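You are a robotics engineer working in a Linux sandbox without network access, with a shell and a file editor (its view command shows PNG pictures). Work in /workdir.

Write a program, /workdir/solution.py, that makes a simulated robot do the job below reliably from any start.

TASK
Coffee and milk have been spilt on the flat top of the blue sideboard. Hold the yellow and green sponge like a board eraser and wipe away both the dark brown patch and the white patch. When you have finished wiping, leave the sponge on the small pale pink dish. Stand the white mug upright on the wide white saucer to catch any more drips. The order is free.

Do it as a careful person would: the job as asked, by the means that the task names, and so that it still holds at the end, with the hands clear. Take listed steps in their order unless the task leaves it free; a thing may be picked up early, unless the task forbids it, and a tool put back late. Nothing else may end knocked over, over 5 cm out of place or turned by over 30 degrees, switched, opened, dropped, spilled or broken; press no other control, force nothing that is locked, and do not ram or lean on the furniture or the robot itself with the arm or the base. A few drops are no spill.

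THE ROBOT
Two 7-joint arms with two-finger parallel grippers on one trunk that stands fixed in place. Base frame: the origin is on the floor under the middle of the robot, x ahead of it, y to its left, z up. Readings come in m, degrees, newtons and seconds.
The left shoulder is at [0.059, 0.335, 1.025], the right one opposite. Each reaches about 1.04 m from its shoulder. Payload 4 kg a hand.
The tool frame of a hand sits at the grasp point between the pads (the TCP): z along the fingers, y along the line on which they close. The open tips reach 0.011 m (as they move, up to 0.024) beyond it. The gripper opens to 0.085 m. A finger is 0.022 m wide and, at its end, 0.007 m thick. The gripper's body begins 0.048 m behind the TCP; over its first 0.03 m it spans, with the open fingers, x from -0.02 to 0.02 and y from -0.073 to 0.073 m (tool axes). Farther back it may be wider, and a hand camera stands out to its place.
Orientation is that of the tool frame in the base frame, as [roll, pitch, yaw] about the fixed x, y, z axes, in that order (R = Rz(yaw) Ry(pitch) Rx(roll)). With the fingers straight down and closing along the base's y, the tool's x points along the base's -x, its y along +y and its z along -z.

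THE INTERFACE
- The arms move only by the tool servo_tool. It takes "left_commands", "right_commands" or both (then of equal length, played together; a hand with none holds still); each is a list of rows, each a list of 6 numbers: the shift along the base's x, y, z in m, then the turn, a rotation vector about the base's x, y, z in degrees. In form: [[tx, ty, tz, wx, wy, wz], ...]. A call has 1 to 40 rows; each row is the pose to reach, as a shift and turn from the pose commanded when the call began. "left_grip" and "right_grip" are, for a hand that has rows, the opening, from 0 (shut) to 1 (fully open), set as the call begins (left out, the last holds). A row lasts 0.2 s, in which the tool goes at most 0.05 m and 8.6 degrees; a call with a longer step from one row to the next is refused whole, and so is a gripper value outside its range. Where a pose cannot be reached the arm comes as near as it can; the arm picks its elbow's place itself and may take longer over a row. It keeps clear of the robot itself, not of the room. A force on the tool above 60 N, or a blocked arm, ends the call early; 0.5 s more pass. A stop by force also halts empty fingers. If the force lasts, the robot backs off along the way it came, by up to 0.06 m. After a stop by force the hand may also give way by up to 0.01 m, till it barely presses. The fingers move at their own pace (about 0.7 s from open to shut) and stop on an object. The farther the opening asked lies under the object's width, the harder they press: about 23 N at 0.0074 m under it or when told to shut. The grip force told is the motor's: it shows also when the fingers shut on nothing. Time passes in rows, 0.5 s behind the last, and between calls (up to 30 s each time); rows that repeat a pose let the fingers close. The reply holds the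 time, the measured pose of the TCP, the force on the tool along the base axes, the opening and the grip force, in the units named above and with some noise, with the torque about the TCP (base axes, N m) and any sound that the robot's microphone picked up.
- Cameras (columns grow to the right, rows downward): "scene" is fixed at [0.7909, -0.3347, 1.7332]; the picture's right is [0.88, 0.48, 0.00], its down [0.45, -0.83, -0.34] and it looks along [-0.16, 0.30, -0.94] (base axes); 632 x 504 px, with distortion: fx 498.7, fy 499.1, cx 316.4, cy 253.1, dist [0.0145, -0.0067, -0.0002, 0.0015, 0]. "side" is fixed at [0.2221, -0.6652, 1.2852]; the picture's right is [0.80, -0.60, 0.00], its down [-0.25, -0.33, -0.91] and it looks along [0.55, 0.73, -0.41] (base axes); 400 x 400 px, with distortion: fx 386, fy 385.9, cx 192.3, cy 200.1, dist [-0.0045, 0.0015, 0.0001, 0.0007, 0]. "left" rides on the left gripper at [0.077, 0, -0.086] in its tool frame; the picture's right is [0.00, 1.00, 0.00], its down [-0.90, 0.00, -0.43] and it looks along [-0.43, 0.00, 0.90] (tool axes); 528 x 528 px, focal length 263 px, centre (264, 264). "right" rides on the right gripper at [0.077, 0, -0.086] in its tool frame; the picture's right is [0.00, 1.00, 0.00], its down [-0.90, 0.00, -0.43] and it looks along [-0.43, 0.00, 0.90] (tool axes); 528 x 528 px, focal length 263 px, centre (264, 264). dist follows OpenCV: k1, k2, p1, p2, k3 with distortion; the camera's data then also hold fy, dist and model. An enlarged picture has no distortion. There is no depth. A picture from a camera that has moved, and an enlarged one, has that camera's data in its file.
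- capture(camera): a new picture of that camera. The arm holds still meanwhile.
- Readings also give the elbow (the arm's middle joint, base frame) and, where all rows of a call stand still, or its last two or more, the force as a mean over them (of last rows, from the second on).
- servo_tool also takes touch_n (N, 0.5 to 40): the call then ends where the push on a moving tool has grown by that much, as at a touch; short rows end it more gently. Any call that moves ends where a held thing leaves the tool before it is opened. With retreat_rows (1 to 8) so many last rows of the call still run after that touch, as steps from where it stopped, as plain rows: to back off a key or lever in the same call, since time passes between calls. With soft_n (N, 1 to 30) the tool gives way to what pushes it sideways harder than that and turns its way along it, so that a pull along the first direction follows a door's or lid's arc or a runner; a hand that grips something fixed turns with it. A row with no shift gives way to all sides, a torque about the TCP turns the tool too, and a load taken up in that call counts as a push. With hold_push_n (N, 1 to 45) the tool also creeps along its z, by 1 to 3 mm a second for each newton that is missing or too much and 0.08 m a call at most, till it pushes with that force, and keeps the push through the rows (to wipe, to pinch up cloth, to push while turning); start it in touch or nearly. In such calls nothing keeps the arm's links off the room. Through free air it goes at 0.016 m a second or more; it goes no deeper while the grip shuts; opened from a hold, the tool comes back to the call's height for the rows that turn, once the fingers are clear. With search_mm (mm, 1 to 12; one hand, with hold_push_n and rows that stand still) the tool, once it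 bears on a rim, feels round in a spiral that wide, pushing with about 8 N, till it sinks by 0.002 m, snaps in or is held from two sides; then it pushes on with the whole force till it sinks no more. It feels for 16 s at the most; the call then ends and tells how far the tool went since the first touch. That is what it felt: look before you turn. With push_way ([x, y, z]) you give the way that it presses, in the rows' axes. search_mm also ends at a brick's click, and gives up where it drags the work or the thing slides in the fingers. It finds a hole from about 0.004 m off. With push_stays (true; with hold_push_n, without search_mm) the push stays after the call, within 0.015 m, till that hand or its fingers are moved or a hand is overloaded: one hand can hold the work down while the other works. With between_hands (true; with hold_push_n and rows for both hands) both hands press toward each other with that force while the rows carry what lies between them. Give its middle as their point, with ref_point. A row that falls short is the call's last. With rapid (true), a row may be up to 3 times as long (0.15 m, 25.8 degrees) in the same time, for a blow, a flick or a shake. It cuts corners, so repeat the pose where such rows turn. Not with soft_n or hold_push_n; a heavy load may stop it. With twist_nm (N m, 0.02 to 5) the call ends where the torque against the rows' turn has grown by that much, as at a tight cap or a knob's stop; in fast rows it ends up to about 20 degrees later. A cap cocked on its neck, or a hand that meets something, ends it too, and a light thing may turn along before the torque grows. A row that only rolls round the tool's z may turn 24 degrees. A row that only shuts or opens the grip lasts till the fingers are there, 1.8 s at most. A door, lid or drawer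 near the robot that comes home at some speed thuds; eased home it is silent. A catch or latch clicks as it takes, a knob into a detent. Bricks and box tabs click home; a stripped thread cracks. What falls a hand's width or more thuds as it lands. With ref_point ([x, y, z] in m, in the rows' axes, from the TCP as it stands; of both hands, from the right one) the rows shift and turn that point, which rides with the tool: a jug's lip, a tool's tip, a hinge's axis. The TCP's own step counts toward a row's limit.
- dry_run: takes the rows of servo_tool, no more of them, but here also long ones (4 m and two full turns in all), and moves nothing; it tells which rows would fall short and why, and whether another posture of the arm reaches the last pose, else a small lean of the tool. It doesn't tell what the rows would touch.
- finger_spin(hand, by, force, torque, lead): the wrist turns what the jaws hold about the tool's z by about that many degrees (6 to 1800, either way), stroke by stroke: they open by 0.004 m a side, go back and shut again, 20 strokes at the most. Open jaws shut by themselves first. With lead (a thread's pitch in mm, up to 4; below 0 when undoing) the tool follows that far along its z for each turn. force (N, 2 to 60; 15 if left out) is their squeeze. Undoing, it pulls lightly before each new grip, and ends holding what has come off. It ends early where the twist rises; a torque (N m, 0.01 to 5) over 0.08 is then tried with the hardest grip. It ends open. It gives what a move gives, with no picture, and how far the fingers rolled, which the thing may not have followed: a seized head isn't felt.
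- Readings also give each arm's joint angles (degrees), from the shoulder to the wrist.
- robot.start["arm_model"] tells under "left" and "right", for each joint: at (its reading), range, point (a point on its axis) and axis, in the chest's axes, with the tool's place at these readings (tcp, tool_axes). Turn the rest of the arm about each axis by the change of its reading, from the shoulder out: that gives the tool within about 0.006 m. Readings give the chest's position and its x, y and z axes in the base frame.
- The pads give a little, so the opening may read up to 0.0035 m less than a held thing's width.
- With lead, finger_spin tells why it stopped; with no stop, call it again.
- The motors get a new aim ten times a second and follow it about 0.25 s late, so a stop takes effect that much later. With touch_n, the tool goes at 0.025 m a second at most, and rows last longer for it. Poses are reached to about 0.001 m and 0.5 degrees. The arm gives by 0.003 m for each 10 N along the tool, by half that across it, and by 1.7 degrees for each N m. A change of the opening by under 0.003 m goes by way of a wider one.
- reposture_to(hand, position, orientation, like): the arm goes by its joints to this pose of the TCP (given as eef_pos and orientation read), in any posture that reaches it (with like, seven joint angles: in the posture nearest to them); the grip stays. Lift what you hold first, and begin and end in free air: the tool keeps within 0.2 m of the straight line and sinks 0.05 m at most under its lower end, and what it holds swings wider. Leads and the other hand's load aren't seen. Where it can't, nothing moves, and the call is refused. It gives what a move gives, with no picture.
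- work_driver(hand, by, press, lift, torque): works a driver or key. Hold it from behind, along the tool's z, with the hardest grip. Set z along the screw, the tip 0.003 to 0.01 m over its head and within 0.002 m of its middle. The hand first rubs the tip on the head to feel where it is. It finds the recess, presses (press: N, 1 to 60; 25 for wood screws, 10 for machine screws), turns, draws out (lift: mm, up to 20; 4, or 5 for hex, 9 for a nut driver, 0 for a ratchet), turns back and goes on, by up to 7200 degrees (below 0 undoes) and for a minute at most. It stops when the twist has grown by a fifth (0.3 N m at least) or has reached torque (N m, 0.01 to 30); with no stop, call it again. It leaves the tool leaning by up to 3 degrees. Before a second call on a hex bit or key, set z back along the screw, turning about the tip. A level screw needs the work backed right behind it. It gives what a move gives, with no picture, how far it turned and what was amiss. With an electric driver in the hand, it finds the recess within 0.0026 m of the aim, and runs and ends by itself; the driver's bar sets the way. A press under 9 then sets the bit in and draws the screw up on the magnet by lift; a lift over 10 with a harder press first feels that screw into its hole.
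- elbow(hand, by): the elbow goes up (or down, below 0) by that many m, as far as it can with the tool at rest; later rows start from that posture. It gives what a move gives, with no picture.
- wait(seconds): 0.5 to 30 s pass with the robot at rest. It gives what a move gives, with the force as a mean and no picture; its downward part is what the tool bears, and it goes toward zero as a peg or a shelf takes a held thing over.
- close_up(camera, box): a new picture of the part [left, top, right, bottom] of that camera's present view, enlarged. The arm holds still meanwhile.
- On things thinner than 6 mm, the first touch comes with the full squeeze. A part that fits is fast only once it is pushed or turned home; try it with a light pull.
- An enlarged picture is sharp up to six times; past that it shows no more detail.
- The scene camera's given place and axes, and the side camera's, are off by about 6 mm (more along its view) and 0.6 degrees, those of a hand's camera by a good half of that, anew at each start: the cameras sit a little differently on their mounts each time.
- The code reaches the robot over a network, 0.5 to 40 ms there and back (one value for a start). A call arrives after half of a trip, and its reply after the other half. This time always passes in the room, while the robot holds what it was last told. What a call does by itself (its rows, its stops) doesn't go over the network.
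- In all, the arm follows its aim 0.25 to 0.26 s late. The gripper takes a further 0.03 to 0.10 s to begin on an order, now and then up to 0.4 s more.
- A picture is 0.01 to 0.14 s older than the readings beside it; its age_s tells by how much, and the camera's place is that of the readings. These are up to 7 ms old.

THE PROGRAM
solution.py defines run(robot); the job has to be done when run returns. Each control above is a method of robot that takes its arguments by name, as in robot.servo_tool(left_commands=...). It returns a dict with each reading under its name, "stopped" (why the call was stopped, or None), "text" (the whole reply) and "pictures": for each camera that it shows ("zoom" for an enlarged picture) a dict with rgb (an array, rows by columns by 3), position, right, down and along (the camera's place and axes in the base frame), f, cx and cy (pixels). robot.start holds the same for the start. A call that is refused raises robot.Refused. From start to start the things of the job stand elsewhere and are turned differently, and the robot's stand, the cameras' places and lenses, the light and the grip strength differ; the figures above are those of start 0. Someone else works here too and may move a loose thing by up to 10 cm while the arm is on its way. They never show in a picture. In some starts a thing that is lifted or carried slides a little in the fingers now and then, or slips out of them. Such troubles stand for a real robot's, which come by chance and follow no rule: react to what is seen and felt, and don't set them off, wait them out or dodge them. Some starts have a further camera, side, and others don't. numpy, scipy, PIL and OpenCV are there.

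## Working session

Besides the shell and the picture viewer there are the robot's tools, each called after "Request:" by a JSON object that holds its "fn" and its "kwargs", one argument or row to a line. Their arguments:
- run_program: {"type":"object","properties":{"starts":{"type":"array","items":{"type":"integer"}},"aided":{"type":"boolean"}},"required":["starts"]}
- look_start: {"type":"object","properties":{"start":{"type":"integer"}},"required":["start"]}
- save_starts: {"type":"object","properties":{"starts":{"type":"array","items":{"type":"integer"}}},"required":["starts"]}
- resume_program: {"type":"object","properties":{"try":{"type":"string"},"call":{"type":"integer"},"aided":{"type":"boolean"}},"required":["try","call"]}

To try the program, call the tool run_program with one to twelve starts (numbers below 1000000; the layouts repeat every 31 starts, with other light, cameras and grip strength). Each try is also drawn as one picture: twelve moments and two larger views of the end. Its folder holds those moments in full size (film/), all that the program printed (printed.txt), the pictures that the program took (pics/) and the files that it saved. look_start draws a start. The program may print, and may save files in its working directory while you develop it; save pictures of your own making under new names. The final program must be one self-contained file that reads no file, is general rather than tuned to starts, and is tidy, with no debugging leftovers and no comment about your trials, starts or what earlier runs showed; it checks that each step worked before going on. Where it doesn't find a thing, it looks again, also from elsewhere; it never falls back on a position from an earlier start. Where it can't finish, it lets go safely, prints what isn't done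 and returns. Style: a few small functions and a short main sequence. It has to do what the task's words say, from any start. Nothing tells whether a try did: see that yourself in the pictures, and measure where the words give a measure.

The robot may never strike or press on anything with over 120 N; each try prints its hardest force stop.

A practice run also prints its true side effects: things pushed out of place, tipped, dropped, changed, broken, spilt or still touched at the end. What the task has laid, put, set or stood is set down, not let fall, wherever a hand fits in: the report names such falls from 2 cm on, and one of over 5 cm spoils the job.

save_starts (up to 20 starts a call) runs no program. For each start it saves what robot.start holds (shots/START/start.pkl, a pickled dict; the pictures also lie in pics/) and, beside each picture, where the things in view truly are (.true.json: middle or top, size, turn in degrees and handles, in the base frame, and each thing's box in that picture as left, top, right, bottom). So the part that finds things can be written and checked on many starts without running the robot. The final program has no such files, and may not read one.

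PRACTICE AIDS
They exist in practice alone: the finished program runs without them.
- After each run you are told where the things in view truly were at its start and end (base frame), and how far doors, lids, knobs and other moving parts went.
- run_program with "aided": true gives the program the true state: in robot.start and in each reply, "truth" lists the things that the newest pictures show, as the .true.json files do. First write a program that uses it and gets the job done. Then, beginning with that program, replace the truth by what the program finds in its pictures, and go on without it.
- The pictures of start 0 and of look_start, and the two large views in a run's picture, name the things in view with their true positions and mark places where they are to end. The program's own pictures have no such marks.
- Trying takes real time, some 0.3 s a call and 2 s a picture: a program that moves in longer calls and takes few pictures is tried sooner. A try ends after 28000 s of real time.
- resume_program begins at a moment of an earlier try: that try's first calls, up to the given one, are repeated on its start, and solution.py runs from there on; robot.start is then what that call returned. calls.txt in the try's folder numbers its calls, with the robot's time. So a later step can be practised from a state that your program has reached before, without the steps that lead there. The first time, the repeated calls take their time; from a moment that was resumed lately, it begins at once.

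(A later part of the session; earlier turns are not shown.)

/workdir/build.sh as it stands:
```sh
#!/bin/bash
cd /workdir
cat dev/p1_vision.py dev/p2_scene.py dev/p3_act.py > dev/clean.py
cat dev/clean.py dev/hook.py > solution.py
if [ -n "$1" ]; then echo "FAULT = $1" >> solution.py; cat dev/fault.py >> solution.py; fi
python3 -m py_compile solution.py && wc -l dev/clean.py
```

```bash
cd /workdir && sed -n 420,810p dev/clean.py
```

```text
    corners = np.concatenate([grid(*box.T) for box in boxes])
    x, _, z = (turns @ np.r_[corners, corners * [1, -1, 1]].T + poses[:, :3, None]).swapaxes(0, 1)
    return np.min(gaps + [wall - x.max(1), z.min(1) - floor], 0)


def wrist(poses):
    return poses[..., :3] - 0.31 * turn_of(poses)[..., 2]


def stretch(hand, name, poses):
    """How awkward each pose is for the arm: 1 or more where it cannot reach or lift the thing."""
    shoulder = np.array([0.059, 0.335 * SIDE[hand], 1.025])
    spare = 0.735 - np.linalg.norm(wrist(poses) - shoulder, axis=1)
    lever = (2 * distance(wrist(poses), shoulder) + distance(poses, shoulder)) / 3
    askew = poses[:, 5] - bearing(poses[:, :3] - shoulder)
    return np.exp(-spare / 0.015) + np.exp((lever - LEVER[name]) / 0.006) + (askew / 200) ** 2


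def strain(scene, hand, name, poses, avoid=(), grip=None):
    """The stretch, and 1 or more on top where the hand or what it grips would touch something."""
    obstacles = np.concatenate([scene.obstacles(name), *avoid])
    room = gap(poses, HAND[1:] if grip else HAND, obstacles, scene.wall)
    if grip:
        loads = poses * [1, 1, 1, 0, 0, 1] + [0, 0, -grip.height, 180, 0, grip.yaw]
        room = np.minimum(room, gap(loads, BULK[name], obstacles, scene.wall + 0.005, 0))
    return stretch(hand, name, poses) + np.exp(-room / 0.006)


def holding_at(spots, height, leans, headings=HEADINGS):
    """Hand poses that hold a thing upright with its foot at each of the spots."""
    return np.concatenate([grid([x], [y], [z + height], [0], leans, headings) for x, y, z in spots])


def grasping(holds, place):
    """Hand poses meant for a level thing at the origin, moved and tilted to the thing's place."""
    turns = tilt_of(place) * Rotation.from_matrix(turn_of(holds))
    return pose_of(place[:3] + tilt_of(place).apply(holds[..., :3]), turns.as_euler("xyz", degrees=True))


def backed(pose, way):
    """The pose drawn back along the fingers; from 0.1 m on, also raised above all things."""
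    back = pose - np.r_[way * turn_of(pose)[:, 2], 0, 0, 0]
    back[2] = max(back[2], TOP + 0.15 * (way >= 0.1))
    return back


def ways_to_hold(name, yaw):
    """The holds that fit a thing, and the points of it that the hand must not run into."""
    if name == "mug":
        holds = grid([0], [0], HOLD[name] + np.arange(4) * 0.004, [0], LEANS[name], HEADINGS)
        lean, depth = np.radians(holds[:, 4]), 0.097 - holds[:, 2]
        return holds[0.039 * np.sin(lean) + depth * np.cos(lean) < PALM], HANDLE_SKIN
    headings = (yaw + np.r_[-20:21:5, 160:201:5] + 180) % 360 - 180
    twists = [0, -8, 8, -15, 15]
    return grid([0], [0], [HOLD[name]], twists, LEANS[name], headings[abs(headings) < 115]), SOLID[name]


def rate_holds(scene, name, hand, goals):
    """(cost, hand, hold) for each way to take a thing; the cost counts the goals to be reached."""
    place, leans = scene.things[name], LEANS[name]
    holds, own = ways_to_hold(name, place[3])
    cost = strain(scene, hand, name, grasping(holds, place), placed(own, place))
    holds, cost = holds[cost < 1], cost[cost < 1]
    cost += ((holds[:, 4] - 30) / 120) ** 2 + abs(holds[:, 3]) / 8 + 25 * holds[:, 2]
    for goal in goals:
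        there = strain(scene, hand, name, holding_at([goal], HOLD[name], leans))
        there = there.reshape(len(leans), -1).min(1)
        cost += np.interp(holds[:, 4], leans, np.where(there < 1, there, 3))
    return [(value, hand, hold) for value, hold in zip(cost, holds)]


def plan_grasp(arms, scene, name, hands, goals):
    """The cheapest hold that an arm reaches, as (hand, hold, the hand's pose)."""
    ways = [way for hand in hands for way in rate_holds(scene, name, hand, goals)]
    ways.sort(key=lambda way: way[0] + 1.5 * arms.shortfalls[way[1]])
    for _, hand, hold in ways[:5] + ways[5:100:5]:
        pose = grasping(hold, scene.things[name])
        if arms.can_reach(hand, backed(pose, 0.11), pose, pose + 0.03 * UP):
            return hand, hold, pose
    raise Setback(f"no hand gets at the {name}")


def plan_seat(scene, grip, spots, avoid=()):
    """The hand pose that best sets the held thing down on one of the spots, or None."""
    poses = holding_at(spots, grip.height, [grip.lean], HEADINGS[::2])
    cost = np.maximum(strain(scene, grip.hand, grip.name, poses + 0.025 * UP, avoid, grip),
                      strain(scene, grip.hand, grip.name, poses, avoid))
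    best = (cost + 9 * (cost > 1) + 3 * distance(poses, MIDDLE)).argmin()
    return poses[best] if cost[best] <= 1 else None


def plan_carry(scene, grip, start, goal):
    """The lowest way, straight or with one bend, on which hand and load pass all things."""
    ways = []
    aside = np.r_[np.cross(goal[:3] - start[:3], UP[:3]), 0, 0, 0] / (distance(start, goal) + 0.01)
    for lift, bend in grid([0.03, 0.045, 0.06, 0.09, 0.125], [0, -0.04, 0.04, -0.09, 0.09, -0.15, 0.15]):
        way = np.array([start, (start + goal) / 2 + bend * aside, goal])
        way[:, 2:5] = TOP + grip.height + lift, 0, grip.lean
        cost = strain(scene, grip.hand, grip.name, between(way, 0.02), grip=grip)
        ways.append((cost.max() + cost.mean() + 20 * lift + 2 * abs(bend), cost.max(), way))
    _, worst, way = min(ways, key=lambda entry: entry[0])
    if worst > 2:
        raise Setback(f"there is no free way for the {grip.name}")
    return way


def plan_strokes(scene, grip, patch):
    """The turning points of strokes across the patch, in three lanes, as wide as there is room."""
    middle, scales, plans = (patch.min(0) + patch.max(0)) / 2, np.linspace(1, 0, 9), []
    for heading in HEADINGS[::2]:
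        along, across, _ = abs(placed(patch - middle, [0, 0, 0, -heading, 0, 0])[0]).max(0)
        ends = grid([-1, 0, 1], [-1, 1], [0]) * [max(along - 0.025, 0.01), across + 0.012, 0]
        spots = placed(ends[:, None] * scales[:, None], np.r_[middle, heading, 0, 0]).reshape(-1, 3)
        poses = holding_at(spots, grip.height, [grip.lean], [heading])
        cost = strain(scene, grip.hand, grip.name, poses, grip=grip)
        widest = (cost.reshape(len(ends), -1) < 0.4).argmax(1)
        chosen = widest + np.arange(len(ends)) * len(scales)
        if cost[chosen].max() < 0.4:
            plans.append((cost[chosen].mean() - scales[widest].sum(), poses[chosen]))
    if not plans:
        raise Setback("the sponge, as it is held, does not get at a patch")
    return min(plans, key=lambda plan: plan[0])[1]


# ---------------------------------------------------------------- moving

POSTURE = [0, 15, 0, 85, 0, 55, 0]      # joint angles that leave every joint room both ways


def span(change):
    """The size of a change of pose, with 150 degrees counted as 1 m."""
    return max(np.linalg.norm(change[:3]), np.linalg.norm(change[3:]) / 150)


def between(poses, step):
    """The poses after the first, with more put in so that no step is longer than given."""
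    poses = np.array(poses)
    poses[:, 5] = np.unwrap(poses[:, 5], period=360)
    return np.concatenate([np.linspace(a, b, int(span(b - a) / step) + 2)[1:]
                           for a, b in zip(poses, poses[1:])])


def rows(start, poses):
    """The poses as rows for servo_tool."""
    turns = Rotation.from_matrix(turn_of(poses) @ turn_of(start).T).as_rotvec(degrees=True)
    return np.c_[poses[:, :3] - start[:3], turns].tolist()


class Arms:
    """The robot, moved by poses; every call is checked for a stop and for a lost load."""

    def __init__(self, robot):
        self.robot, self.readings, self.grip, self.cameras = robot, robot.start, None, {}
        self.aim, self.shortfalls = {hand: self.pose(hand) for hand in SIDE}, Counter()

    def pose(self, hand):
        return pose_of(self.readings[hand + "_eef_pos"], self.readings[hand + "_orientation"])

    def can_reach(self, hand, *poses):
        reply = self.robot.dry_run(**{hand + "_commands": rows(self.aim[hand], np.array(poses))})
        return "every row is in reach" in reply["text"]

    def send(self, hand, poses, **options):
        commands = {hand + "_commands": rows(self.aim[hand], poses)}
        self.readings = self.robot.servo_tool(**commands, **options)
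        stopped = self.readings["stopped"]
        self.aim[hand] = self.pose(hand) if stopped else (poses[-1] + 180) % 360 - 180
        if self.grip and self.readings[self.grip.hand + "_grip_force"] < 1.5:
            name, self.grip = self.grip.name, None
            raise Setback(f"the {name} is not in the fingers")
        if stopped and "touch_n" not in options:
            raise Setback(stopped)
        return bool(stopped)

    def follow(self, hand, poses, step, **options):
        """Go through the poses; with touch_n, tell whether something was touched on the way."""
        path = between([self.aim[hand], *poses, poses[-1], poses[-1]], step)
        return any(self.send(hand, part, **options) for part in np.array_split(path, len(path) // 40 + 1))

    def move(self, hand, *poses, step=0.04):
        """Go through the poses and make sure that the hand is at the last one."""
        for way, allowed in ((poses, 0.003), (poses[-1:], 0.01)):
            self.follow(hand, way, step)
            if span((self.pose(hand) - poses[-1]) * [1, 1, 1, 0.4, 0.4, 0.4]) < allowed:
                return
            self.aim[hand] = self.pose(hand)
        self.shortfalls[hand] += 1
        raise Setback(f"the {hand} hand fell short of its aim")

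    def rise_to(self, hand, pose):
        """Go to a pose high above the top; a wound-up arm is unwound there, in free air."""
        if self.aim[hand][2] < TOP + 0.2:
            self.move(hand, pose)
        if abs(np.subtract(self.readings[hand + "_joint angles"], POSTURE)).max() > 100:
            with suppress(self.robot.Refused):
                self.readings = self.robot.reposture_to(hand=hand, position=pose[:3].tolist(), like=POSTURE,
                                                        orientation=orientation_of(pose).tolist())
                self.aim[hand] = self.pose(hand)
        self.move(hand, pose)

    def set_opening(self, hand, width):
        self.send(hand, np.tile(self.aim[hand], (6, 1)), **{hand + "_grip": width / 0.085})

    def make_way(self, busy, *poses):
        """Bring the other hand to where it is clear of the busy one's poses and sees them."""
        side, poses = -SIDE[busy], np.array([self.aim[busy], *poses])
        out = max((side * poses[:, 1]).max() + 0.36, (side * wrist(poses)[:, 1]).max() + 0.28)
        self.move(OTHER[busy], np.array([0.57, side * min(out, 0.65), 1.17, 0, 28, -15 * side]))

    def view(self, hand):
        picture, pose = self.robot.capture(camera=hand)["pictures"][hand], self.pose(hand)
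        if hand not in self.cameras:
            self.cameras[hand] = calibrate(picture, pose)
        shift, white = self.cameras[hand]
        return View(picture, turn_of(pose) @ shift, white)


# ---------------------------------------------------------------- steps

# Poses to look from, as (x, y to the hand's own side, z, lean).
LOOKOUTS = [(0.59, 0.22, 1.168, 28), (0.62, 0.33, 1.12, 30), (0.62, 0.13, 1.10, 35), (0.52, 0.28, 1.2, 30)]
TRIES = 10      # how often the mug, and the sponge, may be gone for


def survey(arms, before):
    """Look over the top with both hands, from other places too while something is missing."""
    scenes = []
    for x, y, z, lean in LOOKOUTS:
        for hand in sorted(SIDE, key=lambda hand: SIDE[hand] * arms.aim[hand][1]):
            arms.rise_to(hand, np.array([x, y * SIDE[hand], z, 0, lean, 0]))
        with suppress(Setback):
            scenes.append(Scene([arms.view(hand) for hand in SIDE], before))
            if len(scenes[-1].things) == len(SOLID) and len(scenes[-1].patches) == len(SPILLS):
                break
    if not scenes:
        raise Setback("the hand cameras give no usable view of the top")
    return max(scenes, key=lambda scene: (len(scene.things), len(scene.patches)))


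def look_closer(arms, scene, hand, name):
    if not scene.locate(name, [arms.view(hand)], within=0.025):
        raise Setback(f"the {name} is no longer where it was")


def take(arms, scene, name, spots=()):
    """Grasp a thing so that it can reach the spots and its seat; look twice more on the way in."""
    if not {name, SUPPORT[name]} <= set(scene.things):
        raise Setback(f"the {name} or the {SUPPORT[name]} is not to be seen")
    goals = [*spots, scene.seat(name)]
    hand, hold, grasp = plan_grasp(arms, scene, name, SIDE, goals)
    arms.make_way(hand, backed(grasp, 0.11))
    arms.move(hand, backed(grasp, 0.11))
    look_closer(arms, scene, hand, name)
    hand, hold, grasp = plan_grasp(arms, scene, name, [hand], goals)
    arms.move(hand, backed(grasp, 0.11), backed(grasp, 0.06))
    look_closer(arms, scene, hand, name)
    grasp = grasping(hold, scene.things[name])
    if arms.follow(hand, [backed(grasp, 0.055), grasp], 0.01, touch_n=4):
        raise Setback(f"the open hand met something on its way to the {name}")
    arms.grip = Grip(hand, name, hold[2], hold[4], scene.things[name][3] - hold[5] if name == "mug" else 0)
    arms.set_opening(hand, SQUEEZE[name])
    if hold[3]:     # a twisted hold only serves to fetch the thing out of a tight place
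        put_aside(arms, scene)


def carry(arms, scene, goal):
    """Bring the held thing to just above a pose; the mug goes slowly and stops at any touch."""
    hand = arms.grip.hand
    way = plan_carry(scene, arms.grip, arms.aim[hand], goal)
    arms.make_way(hand, *way)
    if arms.grip.name == "mug":
        arms.move(hand, way[0], step=0.02)
        weight = -arms.readings[hand + "_contact_force"][2]
        if weight < 1.2 or arms.follow(hand, way[1:], 0.02, touch_n=2):
            raise Setback("the mug does not hang free in the fingers")
        way = way[-1:]
    arms.move(hand, *way, step=0.02)


def touch_down(arms):
    """Lower the held thing till it bears on something; tell how high above the top that is."""
    hand, name, height = arms.grip[:3]
    low = arms.aim[hand].copy()
    low[2] = TOP + height - 0.012
    arms.follow(hand, [low], 0.01, touch_n=3 if name == "mug" else 2)
    return arms.pose(hand)[2] - height - TOP


def let_go(arms):
    """Set down what is held, open the fingers and draw low hands back."""
    if arms.grip:
        with suppress(Setback):
            touch_down(arms)
    arms.grip = None
    for hand in SIDE:
        if arms.readings[hand + "_gripper_width"] < 0.082:
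            arms.set_opening(hand, 0.085)
        pose = arms.aim[hand]
        if pose[2] < TOP + 0.145:
            arms.move(hand, backed(pose, 0.06), backed(pose, 0.11), step=0.015)


def put_aside(arms, scene):
    """Bring the held thing over a free spot near the middle, to be set down and taken anew."""
    spots = MAP[::16, ::16][scene.inset[::16, ::16] > 0.06]
    flat = [placed(SOLID[name], scene.things[name])[0] for name in SUPPORT.values() if name in scene.things]
    avoid = [points + [0, 0, 0.03] for points in flat + [patch[::10] for patch in scene.patches.values()]]
    goal = plan_seat(scene, arms.grip, spots[distance(spots, MIDDLE) < 0.22], avoid)
    if goal is not None:
        carry(arms, scene, goal)
    raise Setback(f"the {arms.grip.name} has to be taken anew")


def hover(arms, scene):
    """Bring the held thing over its saucer or dish, following it if it has been moved."""
    grip = arms.grip
    for _ in range(4):
        seat = scene.seat(grip.name)
        goal = plan_seat(scene, grip, [seat])
        if goal is None:
            break
        carry(arms, scene, goal)
        arms.make_way(grip.hand)
        pose, view = arms.pose(grip.hand), arms.view(OTHER[grip.hand])
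        scene.things[grip.name] = np.r_[pose[:2], pose[2] - grip.height, pose[5] + grip.yaw, 0, 0]
        scene.locate(SUPPORT[grip.name], [view], within=0.13)
        if distance(scene.seat(grip.name), seat) < SLACK[grip.name]:
            scene.things[SUPPORT[grip.name]][:2] = seat[:2]
            return view
    put_aside(arms, scene)


def scrub(arms, scene, patch):
    """Press the sponge flat on the top and rub it to and fro across the patch."""
    hand = arms.grip.hand
    strokes = plan_strokes(scene, arms.grip, patch)
    carry(arms, scene, strokes[0])
    if not -0.005 < touch_down(arms) < 0.017:
        raise Setback("the sponge does not lie flat on the top")
    strokes[:, 2] = arms.aim[hand][2]
    arms.follow(hand, np.tile(strokes, (3, 1)), 0.016, hold_push_n=6, push_way=[0, 0, -1])
    arms.aim[hand][2] = arms.pose(hand)[2] - 0.002


def wipe_and_hover(arms, scene, patches):
    """Wipe till nothing shows of the patches any more, and end with the sponge over the dish."""
    for _ in range(3):
        for patch in sorted(patches, key=lambda patch: -distance(patch.mean(0), scene.things["dish"])):
            scrub(arms, scene, patch)
        view = hover(arms, scene)
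        patches = [patch for patch in patches if scene.is_stained(patch, view)]
        if not patches:
            return


def do_next_part(arms, scene, undone, tries):
    """Work with the mug first, then with the sponge; tell whether there was anything left to try."""
    wiping = tries["sponge"] < TRIES - 3    # the last tries are kept for putting the sponge away
    stains = [patch for name, patch in scene.patches.items() if wiping and name in undone]
    if "mug" in undone and tries["mug"] < TRIES:
        tries["mug"] += 1
        take(arms, scene, "mug")
        hover(arms, scene)
    elif stains or "sponge" in undone and tries["sponge"] < TRIES:
        tries["sponge"] += 1
        take(arms, scene, "sponge", [patch.mean(0) for patch in stains])
        wipe_and_hover(arms, scene, stains)
    else:
        return False
    return True


def run(robot):
    """Set down what is held, look at what is left to do and do the next part, till all is done."""
    arms, scene, undone, tries = Arms(robot), None, [*SPILLS, *SUPPORT], Counter()
    for _ in range(2 * TRIES + 4):
        try:
            let_go(arms)
            scene = survey(arms, scene)
            undone = scene.left_to_do()
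            if not do_next_part(arms, scene, undone, tries):
                break
        except (Setback, robot.Refused) as trouble:
            print("Setback:", trouble)
    with suppress(Setback, robot.Refused):
        let_go(arms)
    print("Not done: " + ", ".join(undone) if undone else "Done.")
```

```bash
cd /workdir && cat runs/026_start220/printed.txt; ls runs/026_start220; head -c 9000 runs/026_start220/log.txt
```

```text
Setback: the mug is no longer where it was
Setback: the mug does not hang free in the fingers
Done.
calls.txt
film
film.png
log.txt
pics
printed.txt
solution.py
views.pkl
> let_go
< let_go 0.0s 
> survey
  #1 reposture_to {'hand': 'left', 'position': [0.59, 0.22, 1.168], 'like': [0, 15, 0, 85, 0, 55, 0], 'orientation': [180.0, -28.0, 0.0]}
  #2 t 10.3 l 3  [0.5899, 0.2199, 1.1683] [179.6, -27.7, 0.2] F [-0.7, 1.2, -0.3] T [0.01, 0.0, 0.02] w 0.0852 0.1 q [17, 12, 2, 77, 7, 64, -17]  
  #3 reposture_to {'hand': 'right', 'position': [0.59, -0.22, 1.168], 'like': [0, 15, 0, 85, 0, 55, 0], 'orientation': [180.0, -28.0, 0.0]}
  #4 t 19.6 r 3  [0.59, -0.2201, 1.1676] [-179.6, -27.9, -0.1] F [0.0, 0.1, -0.4] T [0.0, -0.01, 0.0] w 0.0853 0.0 q [16, 12, 0, 78, 8, 64, -17]  
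  #5 capture {'camera': 'left'}
    view 0 onge[0.662,-0.221,0.816] dish[0.82,-0.238,0.814,36.0,0]  mug[0.831,0.079,0.849,-7.0,0] ucer[0.865,-0.066,0.81,173.0,0]  box[0.729,0.351,0.836,-72.0,0]
  #6 capture {'camera': 'right'}
    view 1 onge[0.662,-0.221,0.816] dish[0.82,-0.238,0.814,36.0,0]  mug[0.831,0.079,0.849,-7.0,0] ucer[0.865,-0.066,0.81,173.0,0]  box[0.729,0.351,0.836,-72.0,0]
       sponge [ 0.665 -0.275  0.728 -4.187 -0.    -0.   ] -0.00
       sponge [  0.66   -0.223   0.793 -13.469  -0.     -0.   ] 0.85
    locate sponge True [  0.66   -0.223   0.8   -13.469  -0.     -0.   ]
       saucer [  0.866  -0.07    0.8   -50.199   0.      0.   ] 0.77
       saucer [ 0.861 -0.068  0.8   31.965  0.     0.   ] 0.84
    locate saucer True [ 0.863 -0.068  0.8   31.965  0.     0.   ]
       mug [  0.811   0.081   0.8   -36.809   0.      0.   ] 0.72
       mug [ 0.808  0.078  0.8   57.378  0.     0.   ] 0.70
    locate mug True [  0.81   0.08   0.8  351.     0.     0.  ]
       dish [  0.814  -0.234   0.8   -67.162   0.      0.   ] 0.57
       dish [ 0.811 -0.244  0.8   -7.01   0.     0.   ] 0.77
    locate dish True [ 0.812 -0.241  0.8   -7.01   0.     0.   ]
< survey 2.8s ({'sponge': array([  0.66 ,  -0.223,   0.8  , -13.469,  -0.   ,  -0.   ]), 'saucer': array([ 0.863, -0.068,  0.8  , 31.965,  0.   ,  0.   ]), 'mug': array([  0.81,   0.08,   0.8 , 351.  ,   0.  ,   0.  ]), 'dish': array([ 0.812, -0.241,  0.8  , -7.01 ,  0.   ,  0.   ])}, [('coffee', array([ 0.666, -0.099]), 447), ('milk', array([0.669, 0.058]), 500)], ['coffee', 'milk', 'mug', 'sponge'])
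> take
> plan_grasp
  #7 dry every row is in reach
< plan_grasp 1.6s ('right', array([ 0.   ,  0.   ,  0.076,  0.   , 40.   , 15.   ]), array([ 0.81 ,  0.08 ,  0.876,  0.   , 40.   , 15.   ]))
  #8 t 26.2 l 8  [0.5689, 0.4216, 1.1707] [-179.9, -27.9, -15.2] F [0.5, 0.7, -0.1] T [0.01, -0.01, 0.02] w 0.0852 0.0 q [-13, 10, 8, 79, -19, 69, 39]  
  #9 t 29.1 r 12  [0.7434, 0.0617, 0.9615] [180.0, -40.1, 15.1] F [0.5, 1.3, -0.7] T [0.0, -0.01, 0.03] w 0.0853 0.0 q [36, 46, 2, 65, 21, 32, -34]  
  #10 capture {'camera': 'right'}
    view 2 onge[0.662,-0.221,0.816] dish[0.82,-0.238,0.814,36.0,0]  mug[0.83,0.147,0.849,-3.0,0] ucer[0.865,-0.066,0.81,173.0,0]  box[0.729,0.351,0.836,-72.0,0]
       mug None 0.00
    locate mug False [  0.81   0.08   0.8  351.     0.     0.  ]
PRINT Setback: the mug is no longer where it was
> let_go
< let_go 0.0s 
> survey
  #11 t 32.1 r 12  [0.59, -0.2212, 1.1662] [-179.8, -28.1, 0.1] F [0.5, -0.6, 0.6] T [0.0, 0.0, -0.03] w 0.0853 0.0 q [16, 12, 0, 78, 8, 63, -17]  
  #12 t 33.3 r 3  [0.59, -0.2212, 1.1662] [-179.9, -28.1, 0.1] F [0.3, -0.5, 0.2] T [-0.01, -0.02, 0.03] w 0.0853 0.1 q [16, 12, 0, 78, 8, 63, -17]  
  #13 t 35.4 l 8  [0.59, 0.222, 1.1672] [179.6, -27.8, 0.2] F [0.0, -0.4, -0.8] T [-0.03, 0.01, 0.0] w 0.0852 0.1 q [16, 12, 1, 78, 7, 64, -17]  
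  #14 capture {'camera': 'left'}
    view 3 onge[0.662,-0.221,0.816] dish[0.82,-0.238,0.814,36.0,0]  mug[0.83,0.147,0.849,-3.0,0] ucer[0.865,-0.066,0.81,173.0,0]  box[0.729,0.351,0.836,-72.0,0]
  #15 capture {'camera': 'right'}
    view 4 onge[0.662,-0.221,0.816] dish[0.82,-0.238,0.814,36.0,0]  mug[0.83,0.147,0.849,-3.0,0] ucer[0.865,-0.066,0.81,173.0,0]  box[0.729,0.351,0.836,-72.0,0]
       sponge [ 0.667 -0.285  0.717 -3.812 -0.    -0.   ] -0.00
       sponge [  0.66   -0.222   0.794 -13.483  -0.     -0.   ] 0.88
    locate sponge True [  0.66   -0.222   0.8   -13.483  -0.     -0.   ]
       saucer [  0.866  -0.07    0.8   -50.402   0.      0.   ] 0.84
       saucer [ 0.861 -0.067  0.8   32.081  0.     0.   ] 0.83
    locate saucer True [ 0.863 -0.068  0.8   32.081  0.     0.   ]
       mug [  0.811   0.147   0.8   -22.199   0.      0.   ] 0.75
       mug [ 0.806  0.145  0.8   62.481  0.     0.   ] 0.72
    locate mug True [  0.809   0.146   0.8   354.      0.      0.   ]
       dish [  0.815  -0.235   0.8   -67.228   0.      0.   ] 0.57
       dish [ 0.811 -0.244  0.8   -6.789  0.     0.   ] 0.77
    locate dish True [ 0.812 -0.241  0.8   -6.789  0.     0.   ]
< survey 1.4s ({'saucer': array([ 0.863, -0.068,  0.8  , 32.081,  0.   ,  0.   ]), 'dish': array([ 0.812, -0.241,  0.8  , -6.789,  0.   ,  0.   ]), 'sponge': array([  0.66 ,  -0.222,   0.8  , -13.483,  -0.   ,  -0.   ]), 'mug': array([  0.809,   0.146,   0.8  , 354.   ,   0.   ,   0.   ])}, [('coffee', array([ 0.666, -0.099]), 447), ('milk', array([0.669, 0.058]), 500)], ['coffee', 'milk', 'mug', 'sponge'])
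> take
> plan_grasp
  #16 dry every row is in reach
< plan_grasp 1.8s ('right', array([ 0.   ,  0.   ,  0.076,  0.   , 40.   , 25.   ]), array([ 0.809,  0.146,  0.876,  0.   , 40.   , 25.   ]))
  #17 t 41.1 l 9  [0.5708, 0.4779, 1.1695] [179.6, -27.9, -14.7] F [-0.1, 0.1, 0.5] T [-0.02, 0.0, 0.0] w 0.0852 0.2 q [-20, 14, 9, 75, -22, 72, 47]  
  #18 t 44.4 r 13  [0.7445, 0.1164, 0.9596] [-179.9, -40.0, 24.9] F [-0.2, -0.6, -0.4] T [-0.01, 0.0, 0.01] w 0.0853 0.1 q [34, 50, -4, 58, 18, 33, -22]  
  #19 capture {'camera': 'right'}
    view 5 onge[0.662,-0.221,0.816] dish[0.82,-0.238,0.814,36.0,0]  mug[0.83,0.147,0.849,-3.0,0] ucer[0.865,-0.066,0.81,173.0,0]  box[0.729,0.351,0.836,-72.0,0]
       mug [ 0.809  0.147  0.8   25.418  0.     0.   ] 0.73
    locate mug True [  0.809   0.147   0.8   357.      0.      0.   ]
> plan_grasp
  #20 dry every row is in reach
< plan_grasp 0.8s ('right', array([ 0.   ,  0.   ,  0.076,  0.   , 40.   , 30.   ]), array([ 0.809,  0.147,  0.876,  0.   , 40.   , 30.   ]))
  #21 t 47.0 r 5  [0.7746, 0.1278, 0.9213] [-179.9, -40.0, 29.8] F [0.1, 0.2, 0.6] T [0.01, 0.0, -0.02] w 0.0853 0.1 q [30, 57, -9, 51, 17, 33, -13]  
  #22 capture {'camera': 'right'}
    view 6 onge[0.662,-0.221,0.816] dish[0.82,-0.238,0.814,36.0,0]  mug[0.83,0.147,0.849,-3.0,0] ucer[0.865,-0.066,0.81,173.0,0]  box[0.729,0.351,0.836,-72.0,0]
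       mug [ 0.811  0.147  0.8   27.952  0.     0.   ] 0.70
    locate mug True [  0.811   0.147   0.8   357.      0.      0.   ]
  #23 t 50.5 r 9 {'touch_n': 4} [0.8104, 0.1474, 0.8758] [-179.9, -40.0, 29.8] F [-0.5, 0.6, -1.4] T [0.03, -0.03, 0.02] w 0.0853 0.1 q [30, 67, -10, 37, 16, 36, -11]  
  #24 t 52.6 r 6 {'right_grip': 0.7764705882352941} [0.8102, 0.1476, 0.876] [-179.9, -40.0, 29.9] F [-0.8, 0.1, 0.8] T [0.01, -0.01, -0.02] w 0.0765 39.4 q [30, 67, -9, 38, 16, 36, -11]  
< take 2.9s 
> hover
> plan_seat
< plan_seat 0.0s [ 0.863 -0.068  0.882  0.    40.     0.   ]
> plan_carry
< plan_carry 0.3s [[ 0.811  0.147  0.906  0.    40.    30.   ] [ 0.837  0.04   0.906  0.    40.    15.   ] [ 0.863 -0.068  0.906  0.    40.     0.   ]]
  #25 t 54.1 l 3  [0.5704, 0.508, 1.17] [179.6, -27.9, -14.7] F [0.2, 0.0, 0.0] T [-0.02, 0.0, -0.01] w 0.0852 0.2 q [-24, 16, 10, 72, -24, 74, 50]  
  #26 t 55.4 r 4  [0.8122, 0.1482, 0.9126] [-179.7, -40.5, 29.7] F [-0.4, 0.4, 5.4] T [-0.03, 0.06, -0.03] w 0.0687 9.2 q [30, 65, -10, 35, 16, 40, -10]  
  #27 t 56.5 r 3  [0.812, 0.1482, 0.9127] [-179.7, -40.6, 30.1] F [1.6, 1.4, 8.3] T [0.0, 0.02, -0.01] w 0.0687 10.7 q [30, 65, -10, 35, 15, 40, -9]  
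PRINT Setback: the mug does not hang free in the fingers
> let_go
> touch_down
  #28 t 57.6 r 7 {'touch_n': 3} [0.8126, 0.1481, 0.9136] [-179.6, -40.9, 30.1] F [0.4, -0.1, 1.1] T [0.02, -0.01, 0.0] w 0.067 4.9 q [30, 65, -10, 36, 15, 39, -9] stopped in row 2 (right hand): the force on the tool changed by as much as was asked; the commanded pose now lies on the row's line, as far along as the tool got 
< touch_down 0.0s 0.03759999999999997
  #29 t 59.7 r 6 {'right_grip': 1.0} [0.8125, 0.1482, 0.9126] [-179.7, -40.9, 30.1] F [0.5, -0.1, -0.3] T [0.0, 0.04, 0.0] w 0.0853 0.0 q [30, 65, -10, 36, 15, 39, -9]  
  #30 t 62.5 r 11  [0.7511, 0.1117, 0.9955] [-179.6, -40.9, 30.1] F [0.5, 0.5, 0.2] T [0.03, -0.01, 0.02] w 0.0853 0.0 q [29, 49, -10, 56, 15, 36, -12]  
< let_go 0.0s 
> survey
  #31 t 65.6 r 13  [0.5884, -0.2194, 1.1673] [-179.9, -27.7, -0.2] F [0.3, -0.3, -1.1] T [-0.01, 0.03, 0.02] w 0.0853 0.0 q [15, 12, -1, 77, 8, 64, -18]  
  #32 t 66.8 r 3  [0.5885, -0.2192, 1.1671] [-179.9, -27.7, -0.2] F [0.4, -0.6, -1.1] T [0.04, -0.02, -0.02] w 0.0853 0.0 q [15, 12, -1, 77, 8, 64, -18]  
  #33 t 69.3 l 10  [0.5902, 0.22, 1.1679] [179.4, -28.0, 0.4] F [1.1, -0.7, -0.7] T [0.01, -0.01, 0.0] w 0.0852 0.0 q [16, 12, 1, 78, 7, 64, -17]  
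  #34 capture {'camera': 'left'}
    view 7 onge[0.662,-0.221,0.816] dish[0.82,-0.238,0.814,36.0,0]  mug[0.
```

```bash
cd /workdir && ./build.sh && cp dev/clean.py solution.py && grep -n -i -E "truth|open\(|pickle|debug|hook|FAULT" solution.py; md5sum solution.py dev/clean.py; wc -l solution.py; mkdir -p dev_v3 && cp dev/*.py dev_v3/
```

```text
806 dev/clean.py
69e16f57e2531049a1e9e5f6ab361094  solution.py
69e16f57e2531049a1e9e5f6ab361094  dev/clean.py
806 solution.py
```

Request:
{"fn": "run_program", "kwargs": {
  "starts": [20,21,22,23,24,25,26,27,28,29,30]
}}

```text
start 20: the program ran to its end; ended at 178 s after 69 calls; force stops 0; side effects: none; picture: runs/027_start20/film.png
truly, at the start (base frame, m): sponge middle [0.576, -0.133, 0.816]; shell dish middle [0.893, -0.392, 0.814], turned 147.0 degrees; white mug middle [0.814, 0.174, 0.849], turned -13.0 degrees; saucer middle [0.824, 0.032, 0.81], turned 179.0 degrees
truly, at the end (base frame, m): sponge middle [0.902, -0.399, 0.842]; shell dish middle [0.893, -0.392, 0.814], turned 147.0 degrees; white mug middle [0.842, 0.024, 0.855], turned -28.0 degrees; saucer middle [0.824, 0.032, 0.81], turned 179.0 degrees; tissue box middle [0.729, 0.401, 0.836], turned -72.0 degrees
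truly, parts that move: top wrapping sideboard drawer slides from 0 (shut) to 308 (open) mm: 0 at the start, 0 to 0 on the way, 0 at the end
Done.

start 21: the program ran to its end; ended at 173 s after 70 calls; force stops 0; side effects: none; picture: runs/027_start21/film.png
truly, at the start (base frame, m): sponge middle [0.664, -0.165, 0.816]; shell dish middle [0.651, -0.325, 0.814], turned -43.0 degrees; white mug middle [0.873, 0.12, 0.849], turned -151.0 degrees; saucer middle [0.906, -0.058, 0.81], turned 122.0 degrees
truly, at the end (base frame, m): sponge middle [0.647, -0.32, 0.842]; shell dish middle [0.651, -0.325, 0.814], turned -43.0 degrees; white mug middle [0.89, -0.061, 0.855], turned -172.0 degrees; saucer middle [0.906, -0.058, 0.81], turned 122.0 degrees; tissue box middle [0.779, 0.401, 0.836], turned -72.0 degrees
truly, parts that move: top wrapping sideboard drawer slides from 0 (shut) to 308 (open) mm: 0 at the start, 0 to 0 on the way, 0 at the end; right wrapping sideboard door turns from 0 (shut) to 108 (open) degrees: 0 at the start, 0 to 0 on the way, 0 at the end
Done.

start 22: the program ran to its end; ended at 177 s after 70 calls; force stops 0; side effects: none; picture: runs/027_start22/film.png
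truly, at the start (base frame, m): sponge middle [0.669, -0.253, 0.816]; shell dish middle [0.83, -0.3, 0.814], turned -16.0 degrees; white mug middle [0.818, 0.067, 0.849], turned 115.0 degrees; saucer middle [0.825, -0.096, 0.81], turned 1.0 degrees
truly, at the end (base frame, m): sponge middle [0.821, -0.297, 0.842]; shell dish middle [0.83, -0.3, 0.814], turned -16.0 degrees; white mug middle [0.81, -0.083, 0.855], turned 134.0 degrees; saucer middle [0.825, -0.096, 0.81], turned 1.0 degrees; tissue box middle [0.729, 0.401, 0.836], turned -72.0 degrees
Done.

start 23: the program ran to its end; ended at 171 s after 65 calls; force stops 0; side effects: none; picture: runs/027_start23/film.png
truly, at the start (base frame, m): sponge middle [0.673, -0.344, 0.816]; shell dish middle [0.869, -0.352, 0.814], turned 18.0 degrees; white mug middle [0.896, 0.209, 0.849], turned -60.0 degrees; saucer middle [0.871, -0.031, 0.81], turned 27.0 degrees; tissue box middle [0.729, 0.351, 0.836], turned -72.0 degrees; top wrapping sideboard drawer middle [0.674, 0.0, 0.63], slid to 0.0 (shut 0.0, open 0.308)
truly, at the end (base frame, m): sponge middle [0.865, -0.357, 0.842]; shell dish middle [0.869, -0.352, 0.814], turned 18.0 degrees; white mug middle [0.881, -0.048, 0.855], turned -55.0 degrees; saucer middle [0.871, -0.031, 0.81], turned 27.0 degrees; tissue box middle [0.729, 0.351, 0.836], turned -72.0 degrees
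truly, parts that move: top wrapping sideboard drawer slides from 0 (shut) to 308 (open) mm: 0 at the start, 0 to 0 on the way, 0 at the end
Done.

start 24: the program ran to its end; ended at 171 s after 64 calls; force stops 0; side effects: none; picture: runs/027_start24/film.png
truly, at the start (base frame, m): sponge middle [0.72, -0.316, 0.816]; shell dish middle [0.899, -0.268, 0.814], turned -34.0 degrees; white mug middle [0.854, 0.139, 0.849], turned 176.0 degrees; saucer middle [0.836, -0.085, 0.81], turned 62.0 degrees
truly, at the end (base frame, m): sponge middle [0.894, -0.261, 0.842]; shell dish middle [0.899, -0.268, 0.814], turned -34.0 degrees; white mug middle [0.822, -0.077, 0.855], turned 157.0 degrees; saucer middle [0.836, -0.085, 0.81], turned 62.0 degrees; tissue box middle [0.729, 0.401, 0.836], turned -72.0 degrees
Done.

start 25: the program ran to its end; ended at 294 s after 149 calls; force stops 0; side effects: none; picture: runs/027_start25/film.png
truly, at the start (base frame, m): sponge middle [0.67, -0.326, 0.816]; shell dish middle [0.817, -0.38, 0.814], turned -69.0 degrees; white mug middle [0.911, 0.186, 0.849], turned 95.0 degrees; saucer middle [0.924, -0.015, 0.81], turned 86.0 degrees
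truly, at the end (base frame, m): sponge middle [0.816, -0.37, 0.842]; shell dish middle [0.817, -0.38, 0.814], turned -69.0 degrees; white mug middle [0.911, 0.186, 0.849], turned 95.0 degrees; saucer middle [0.924, -0.015, 0.81], turned 86.0 degrees; tissue box middle [0.779, 0.401, 0.836], turned -72.0 degrees
truly, parts that move: top wrapping sideboard drawer slides from 0 (shut) to 308 (open) mm: 0 at the start, 0 to 0 on the way, 0 at the end; right wrapping sideboard door turns from 0 (shut) to 108 (open) degrees: 0 at the start, 0 to 0 on the way, 0 at the end
Setback: the mug is no longer where it was
Setback: the mug is no longer where it was
Setback: the mug is no longer where it was
Setback: the mug is no longer where it was
Setback: the mug is no longer where it was
Setback: the mug is no longer where it was
Setback: the mug is no longer where it was
Setback: the mug is no longer where it was
Setback: the mug is no longer where it was
Setback: the mug is no longer where it was
Not done: mug

start 26: the program ran to its end; ended at 174 s after 63 calls; force stops 0; side effects: none; picture: runs/027_start26/film.png
truly, at the start (base frame, m): sponge middle [0.584, -0.192, 0.816]; shell dish middle [0.862, -0.415, 0.814], turned 24.0 degrees; white mug middle [0.9, 0.143, 0.849], turned -95.0 degrees; saucer middle [0.862, -0.029, 0.81], turned 68.0 degrees
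truly, at the end (base frame, m): sponge middle [0.857, -0.421, 0.842]; shell dish middle [0.862, -0.415, 0.814], turned 24.0 degrees; white mug middle [0.864, -0.048, 0.855], turned -85.0 degrees; saucer middle [0.862, -0.029, 0.81], turned 68.0 degrees; tissue box middle [0.729, 0.351, 0.836], turned -72.0 degrees
truly, parts that move: top wrapping sideboard drawer slides from 0 (shut) to 308 (open) mm: 0 at the start, 0 to 0 on the way, 0 at the end; middle wrapping sideboard drawer slides from 0 (shut) to 308 (open) mm: 0 at the start, 0 to 0 on the way, 0 at the end
Done.

start 27: the program ran to its end; ended at 191 s after 72 calls; force stops 0; side effects: none; picture: runs/027_start27/film.png
truly, at the start (base frame, m): sponge middle [0.777, -0.349, 0.816]; shell dish middle [0.75, -0.495, 0.814], turned -148.0 degrees; white mug middle [0.902, 0.278, 0.849], turned 69.0 degrees; saucer middle [0.847, -0.178, 0.81], turned 112.0 degrees
truly, at the end (base frame, m): sponge middle [0.754, -0.493, 0.842]; shell dish middle [0.75, -0.495, 0.814], turned -148.0 degrees; white mug middle [0.865, -0.176, 0.855], turned 15.0 degrees; saucer middle [0.847, -0.178, 0.81], turned 112.0 degrees; tissue box middle [0.729, 0.351, 0.836], turned -72.0 degrees
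truly, parts that move: top wrapping sideboard drawer slides from 0 (shut) to 308 (open) mm: 0 at the start, 0 to 0 on the way, 0 at the end
Done.

start 28: the program ran to its end; ended at 204 s after 87 calls; force stops 0; side effects: none; picture: runs/027_start28/film.png
truly, at the start (base frame, m): sponge middle [0.716, -0.186, 0.816]; shell dish middle [0.721, -0.339, 0.814], turned -122.0 degrees; white mug middle [0.88, 0.179, 0.849], turned -58.0 degrees; saucer middle [0.895, -0.025, 0.81], turned 91.0 degrees
truly, at the end (base frame, m): sponge middle [0.726, -0.332, 0.842]; shell dish middle [0.721, -0.339, 0.814], turned -122.0 degrees; white mug middle [0.909, -0.042, 0.855], turned -38.0 degrees; saucer middle [0.895, -0.029, 0.81], turned 91.0 degrees; tissue box middle [0.779, 0.401, 0.836], turned -72.0 degrees
truly, parts that move: top wrapping sideboard drawer slides from 0 (shut) to 308 (open) mm: 0 at the start, 0 to 0 on the way, 0 at the end
Setback: the mug does not hang free in the fingers
Done.

start 29: the program ran to its end; ended at 183 s after 69 calls; force stops 0; side effects: none; picture: runs/027_start29/film.png
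truly, at the start (base frame, m): sponge middle [0.686, -0.18, 0.816]; shell dish middle [0.808, -0.341, 0.814], turned -44.0 degrees; white mug middle [0.886, 0.229, 0.849], turned -154.0 degrees; saucer middle [0.868, -0.001, 0.81], turned 17.0 degrees; tissue box middle [0.729, 0.451, 0.836], turned -72.0 degrees; top wrapping sideboard drawer middle [0.674, 0.1, 0.63], slid to 0.0 (shut 0.0, open 0.308)
truly, at the end (base frame, m): sponge middle [0.809, -0.335, 0.842]; shell dish middle [0.808, -0.341, 0.814], turned -44.0 degrees; white mug middle [0.852, 0.002, 0.855], turned 166.0 degrees; saucer middle [0.868, -0.001, 0.81], turned 17.0 degrees; tissue box middle [0.729, 0.451, 0.836], turned -72.0 degrees
truly, parts that move: top wrapping sideboard drawer slides from 0 (shut) to 308 (open) mm: 0 at the start, 0 to 0 on the way, 0 at the end
Done.

start 30: the program ran to its end; ended at 171 s after 64 calls; force stops 0; side effects: none; picture: runs/027_start30/film.png
truly, at the start (base frame, m): sponge middle [0.848, -0.263, 0.816]; shell dish middle [0.735, -0.349, 0.814], turned 91.0 degrees; white mug middle [0.905, 0.187, 0.849], turned -148.0 degrees; saucer middle [0.901, -0.067, 0.81], turned 92.0 degrees; tissue box middle [0.779, 0.401, 0.836], turned -72.0 degrees
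truly, at the end (base frame, m): sponge middle [0.735, -0.357, 0.842]; shell dish middle [0.735, -0.349, 0.814], turned 91.0 degrees; white mug middle [0.887, -0.064, 0.855], turned 172.0 degrees; saucer middle [0.901, -0.067, 0.81], turned 92.0 degrees; tissue box middle [0.779, 0.401, 0.836], turned -72.0 degrees
truly, parts that move: top wrapping sideboard drawer slides from 0 (shut) to 308 (open) mm: 0 at the start, 0 to 0 on the way, 0 at the end
Done.
```

```bash
cd /workdir && ls runs/027_start25 runs/027_start25/pics | head -80; head -40 runs/027_start25/calls.txt | cut -c1-220; cat dev/hook.py; cat dev/vw.py; cat montage.py
```

```text
runs/027_start25:
calls.txt
film
film.png
pics
printed.txt
solution.py

runs/027_start25/pics:
000_left.json
000_left.png
000_right.json
000_right.png
000_scene.json
000_scene.png
000_side.json
000_side.png
007_left.json
007_left.png
008_right.json
008_right.png
013_left.json
013_left.png
018_left.json
018_left.png
019_right.json
019_right.png
024_left.json
024_left.png
029_left.json
029_left.png
030_right.json
030_right.png
035_left.json
035_left.png
042_left.json
042_left.png
043_right.json
043_right.png
048_left.json
048_left.png
054_left.json
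054_left.png
055_right.json
055_right.png
060_left.json
060_left.png
067_left.json
067_left.png
068_right.json
068_right.png
074_left.json
074_left.png
078_left.json
078_left.png
084_left.json
084_left.png
085_right.json
085_right.png
091_left.json
091_left.png
096_left.json
096_left.png
097_right.json
097_right.png
103_left.json
103_left.png
107_left.json
107_left.png
108_right.json
108_right.png
114_left.json
114_left.png
120_left.json
120_left.png
121_right.json
121_right.png
127_left.json
127_left.png
131_left.json
1 8.7 s reposture_to
2 9.8 s servo_tool
3 18.5 s reposture_to
4 19.6 s servo_tool
5 19.6 s capture
6 20.8 s capture
7 25.3 s dry_run
8 26.8 s servo_tool
9 29.9 s servo_tool
10 29.9 s capture
11 31.5 s servo_tool
12 34.6 s servo_tool
13 35.8 s servo_tool
14 35.8 s capture
15 35.8 s capture
16 39.2 s dry_run
17 40.7 s servo_tool
18 43.8 s servo_tool
19 43.8 s capture
20 45.4 s servo_tool
21 48.5 s servo_tool
22 49.7 s servo_tool
23 49.7 s capture
24 49.7 s capture
25 54.4 s dry_run
26 55.9 s servo_tool
27 59.0 s servo_tool
28 59.0 s capture
29 60.7 s servo_tool
30 61.8 s servo_tool
31 64.9 s servo_tool
32 66.0 s servo_tool
33 66.0 s capture
34 66.0 s capture
35 70.0 s dry_run
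36 71.6 s servo_tool
37 74.7 s servo_tool
38 74.7 s capture
39 76.3 s servo_tool
40 77.4 s servo_tool


# ======== development hook
import pickle as _pk, time as _tm, traceback as _tb
_run = run
_LOG = []
_VIEWS = []
_TRUTH = {}
def _log(*a):
    _LOG.append(' '.join(str(x) for x in a))
class _Spy:
    def __init__(s, r): s.r = r; s.start = r.start; s.Refused = r.Refused; s.n = 0
    def __getattr__(s, name):
        def call(**kw):
            rep = getattr(s.r, name)(**kw); s.n += 1
            for t in rep.get('truth') or []: _TRUTH[t['name']] = t
            if name == 'servo_tool':
                h = 'left' if 'left_commands' in kw else 'right'
                _log('  #%d' % s.n, 't', rep['clock'], h[0], len(kw[h + '_commands']), {k: v for k, v in kw.items() if 'commands' not in k} or '', rep[h + '_eef_pos'], rep[h + '_orientation'], 'F', rep[h + '_contact_force'], 'T', rep[h + '_ft_torque'], 'w', rep[h + '_gripper_width'], rep[h + '_grip_force'], 'q', [round(a) for a in rep[h + '_joint angles']], rep['stopped'] or '', [l for l in rep['text'].split('\n') if 'sound' in l.lower() or 'heard' in l.lower()] or '')
            elif name == 'dry_run': _log('  #%d' % s.n, 'dry', rep['text'][:200].replace('\n', ' '))
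            else: _log('  #%d' % s.n, name, kw)
            return rep
        return call
def _wrap(name, show=lambda r, a: ''):
    f = globals()[name]
    def g(*a, **k):
        _log('>', name); t = _tm.process_time(); r = f(*a, **k); _log('<', name, '%.1fs' % (_tm.process_time() - t), show(r, a)); return r
    globals()[name] = g
np.set_printoptions(precision=3, suppress=True, linewidth=250)
for _n in ('plan_grasp', 'plan_seat', 'plan_carry', 'plan_strokes', 'touch_down'): _wrap(_n, lambda r, a: str(r).replace('\n', ''))
for _n in ('take', 'hover', 'scrub', 'let_go', 'put_aside'): _wrap(_n)
_wrap('survey', lambda r, a: (r.things, [(n, p.mean(0)[:2], len(p)) for n, p in r.patches.items()], r.left_to_do()))
_loc = Scene.locate
def _locate(s, name, views, *a, **k):
    r = _loc(s, name, views, *a, **k); _log('    locate', name, r, s.things.get(name)); return r
Scene.locate = _locate
_fr, _fs = find_round, find_sponge
def find_round(view, name, *a):
    r = _fr(view, name, *a); _log('      ', name, r[0], '%.2f' % r[1]); return r
def find_sponge(view, *a):
    r = _fs(view, *a); _log('       sponge', r[0], '%.2f' % r[1]); return r
_V = View
class View(_V):
    def __init__(s, picture, shift=0.0, white=0.0):
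        _V.__init__(s, picture, shift, white)
        if np.ndim(shift): _VIEWS.append(dict(picture=picture, shift=shift, white=white, truth=dict(_TRUTH))); _log('    view', len(_VIEWS) - 1, ' '.join(k[-4:] + str(v['centre'] + ([v['yaw'], v['tilt']] if 'yaw' in v else [])).replace(' ', '') for k, v in _TRUTH.items() if 'drawer' not in k))
_print = print
def print(*a):
    _log('PRINT', *a); _print(*a)
def run(robot):
    try: _run(_Spy(robot))
    except Exception: _log(_tb.format_exc()); _print(_tb.format_exc())
    finally:
        open('log.txt', 'w').write('\n'.join(_LOG)); _pk.dump(_VIEWS, open('views.pkl', 'wb'))
import sys,pickle; sys.path.insert(0,'/workdir'); sys.path.insert(0,'/workdir/dev')
from clean import *
from montage import montage
np.set_printoptions(precision=3,suppress=True,linewidth=220)
def views(run):
    R=pickle.load(open(f'/workdir/runs/{run}/views.pkl','rb')); out=[]
    for r in R:
        v=View(r['picture'],r['shift'],r['white']); v.rgb=r['picture']['rgb']; v.truth=r['truth']; out.append(v)
    return out
def crop(v,P,r,size=400):
    u=v.pixels(np.array(P,float)); k=v.focal*r/np.linalg.norm(np.array(P)-v.origin)
    M=np.array([[size/(2*k),0,-(u[0]-k)*size/(2*k)],[0,size/(2*k),-(u[1]-k)*size/(2*k)]])
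    return cv2.warpAffine(v.rgb,M,(size,size),flags=cv2.INTER_CUBIC)
if __name__=='__main__':
    V=views(sys.argv[1]); ids=[int(a) for a in sys.argv[2:]] or range(len(V))
    montage([V[i].rgb for i in ids],'/workdir/m0.png',4 if len(ids)<=12 else 6,None if len(ids)<=3 else (420 if len(ids)<=12 else 300),list(ids))
import sys
from PIL import Image, ImageDraw
def montage(files,out,cols,size=None,labels=None):
    ims=[Image.open(f).convert('RGB') if isinstance(f,str) else Image.fromarray(f) for f in files]
    if size: ims=[i.resize((size,int(size*i.height/i.width))) for i in ims]
    w=max(i.width for i in ims);h=max(i.height for i in ims)
    rows=(len(ims)+cols-1)//cols
    M=Image.new('RGB',(w*cols,h*rows))
    for k,i in enumerate(ims):
        M.paste(i,((k%cols)*w,(k//cols)*h))
        ImageDraw.Draw(M).text(((k%cols)*w+3,(k//cols)*h+3),str(labels[k] if labels else (files[k] if isinstance(files[k],str) else k)),fill=(255,0,0))
    M.save(out)
if __name__=='__main__':
    montage(sys.argv[4:],sys.argv[1],int(sys.argv[2]),int(sys.argv[3]) or None)
```

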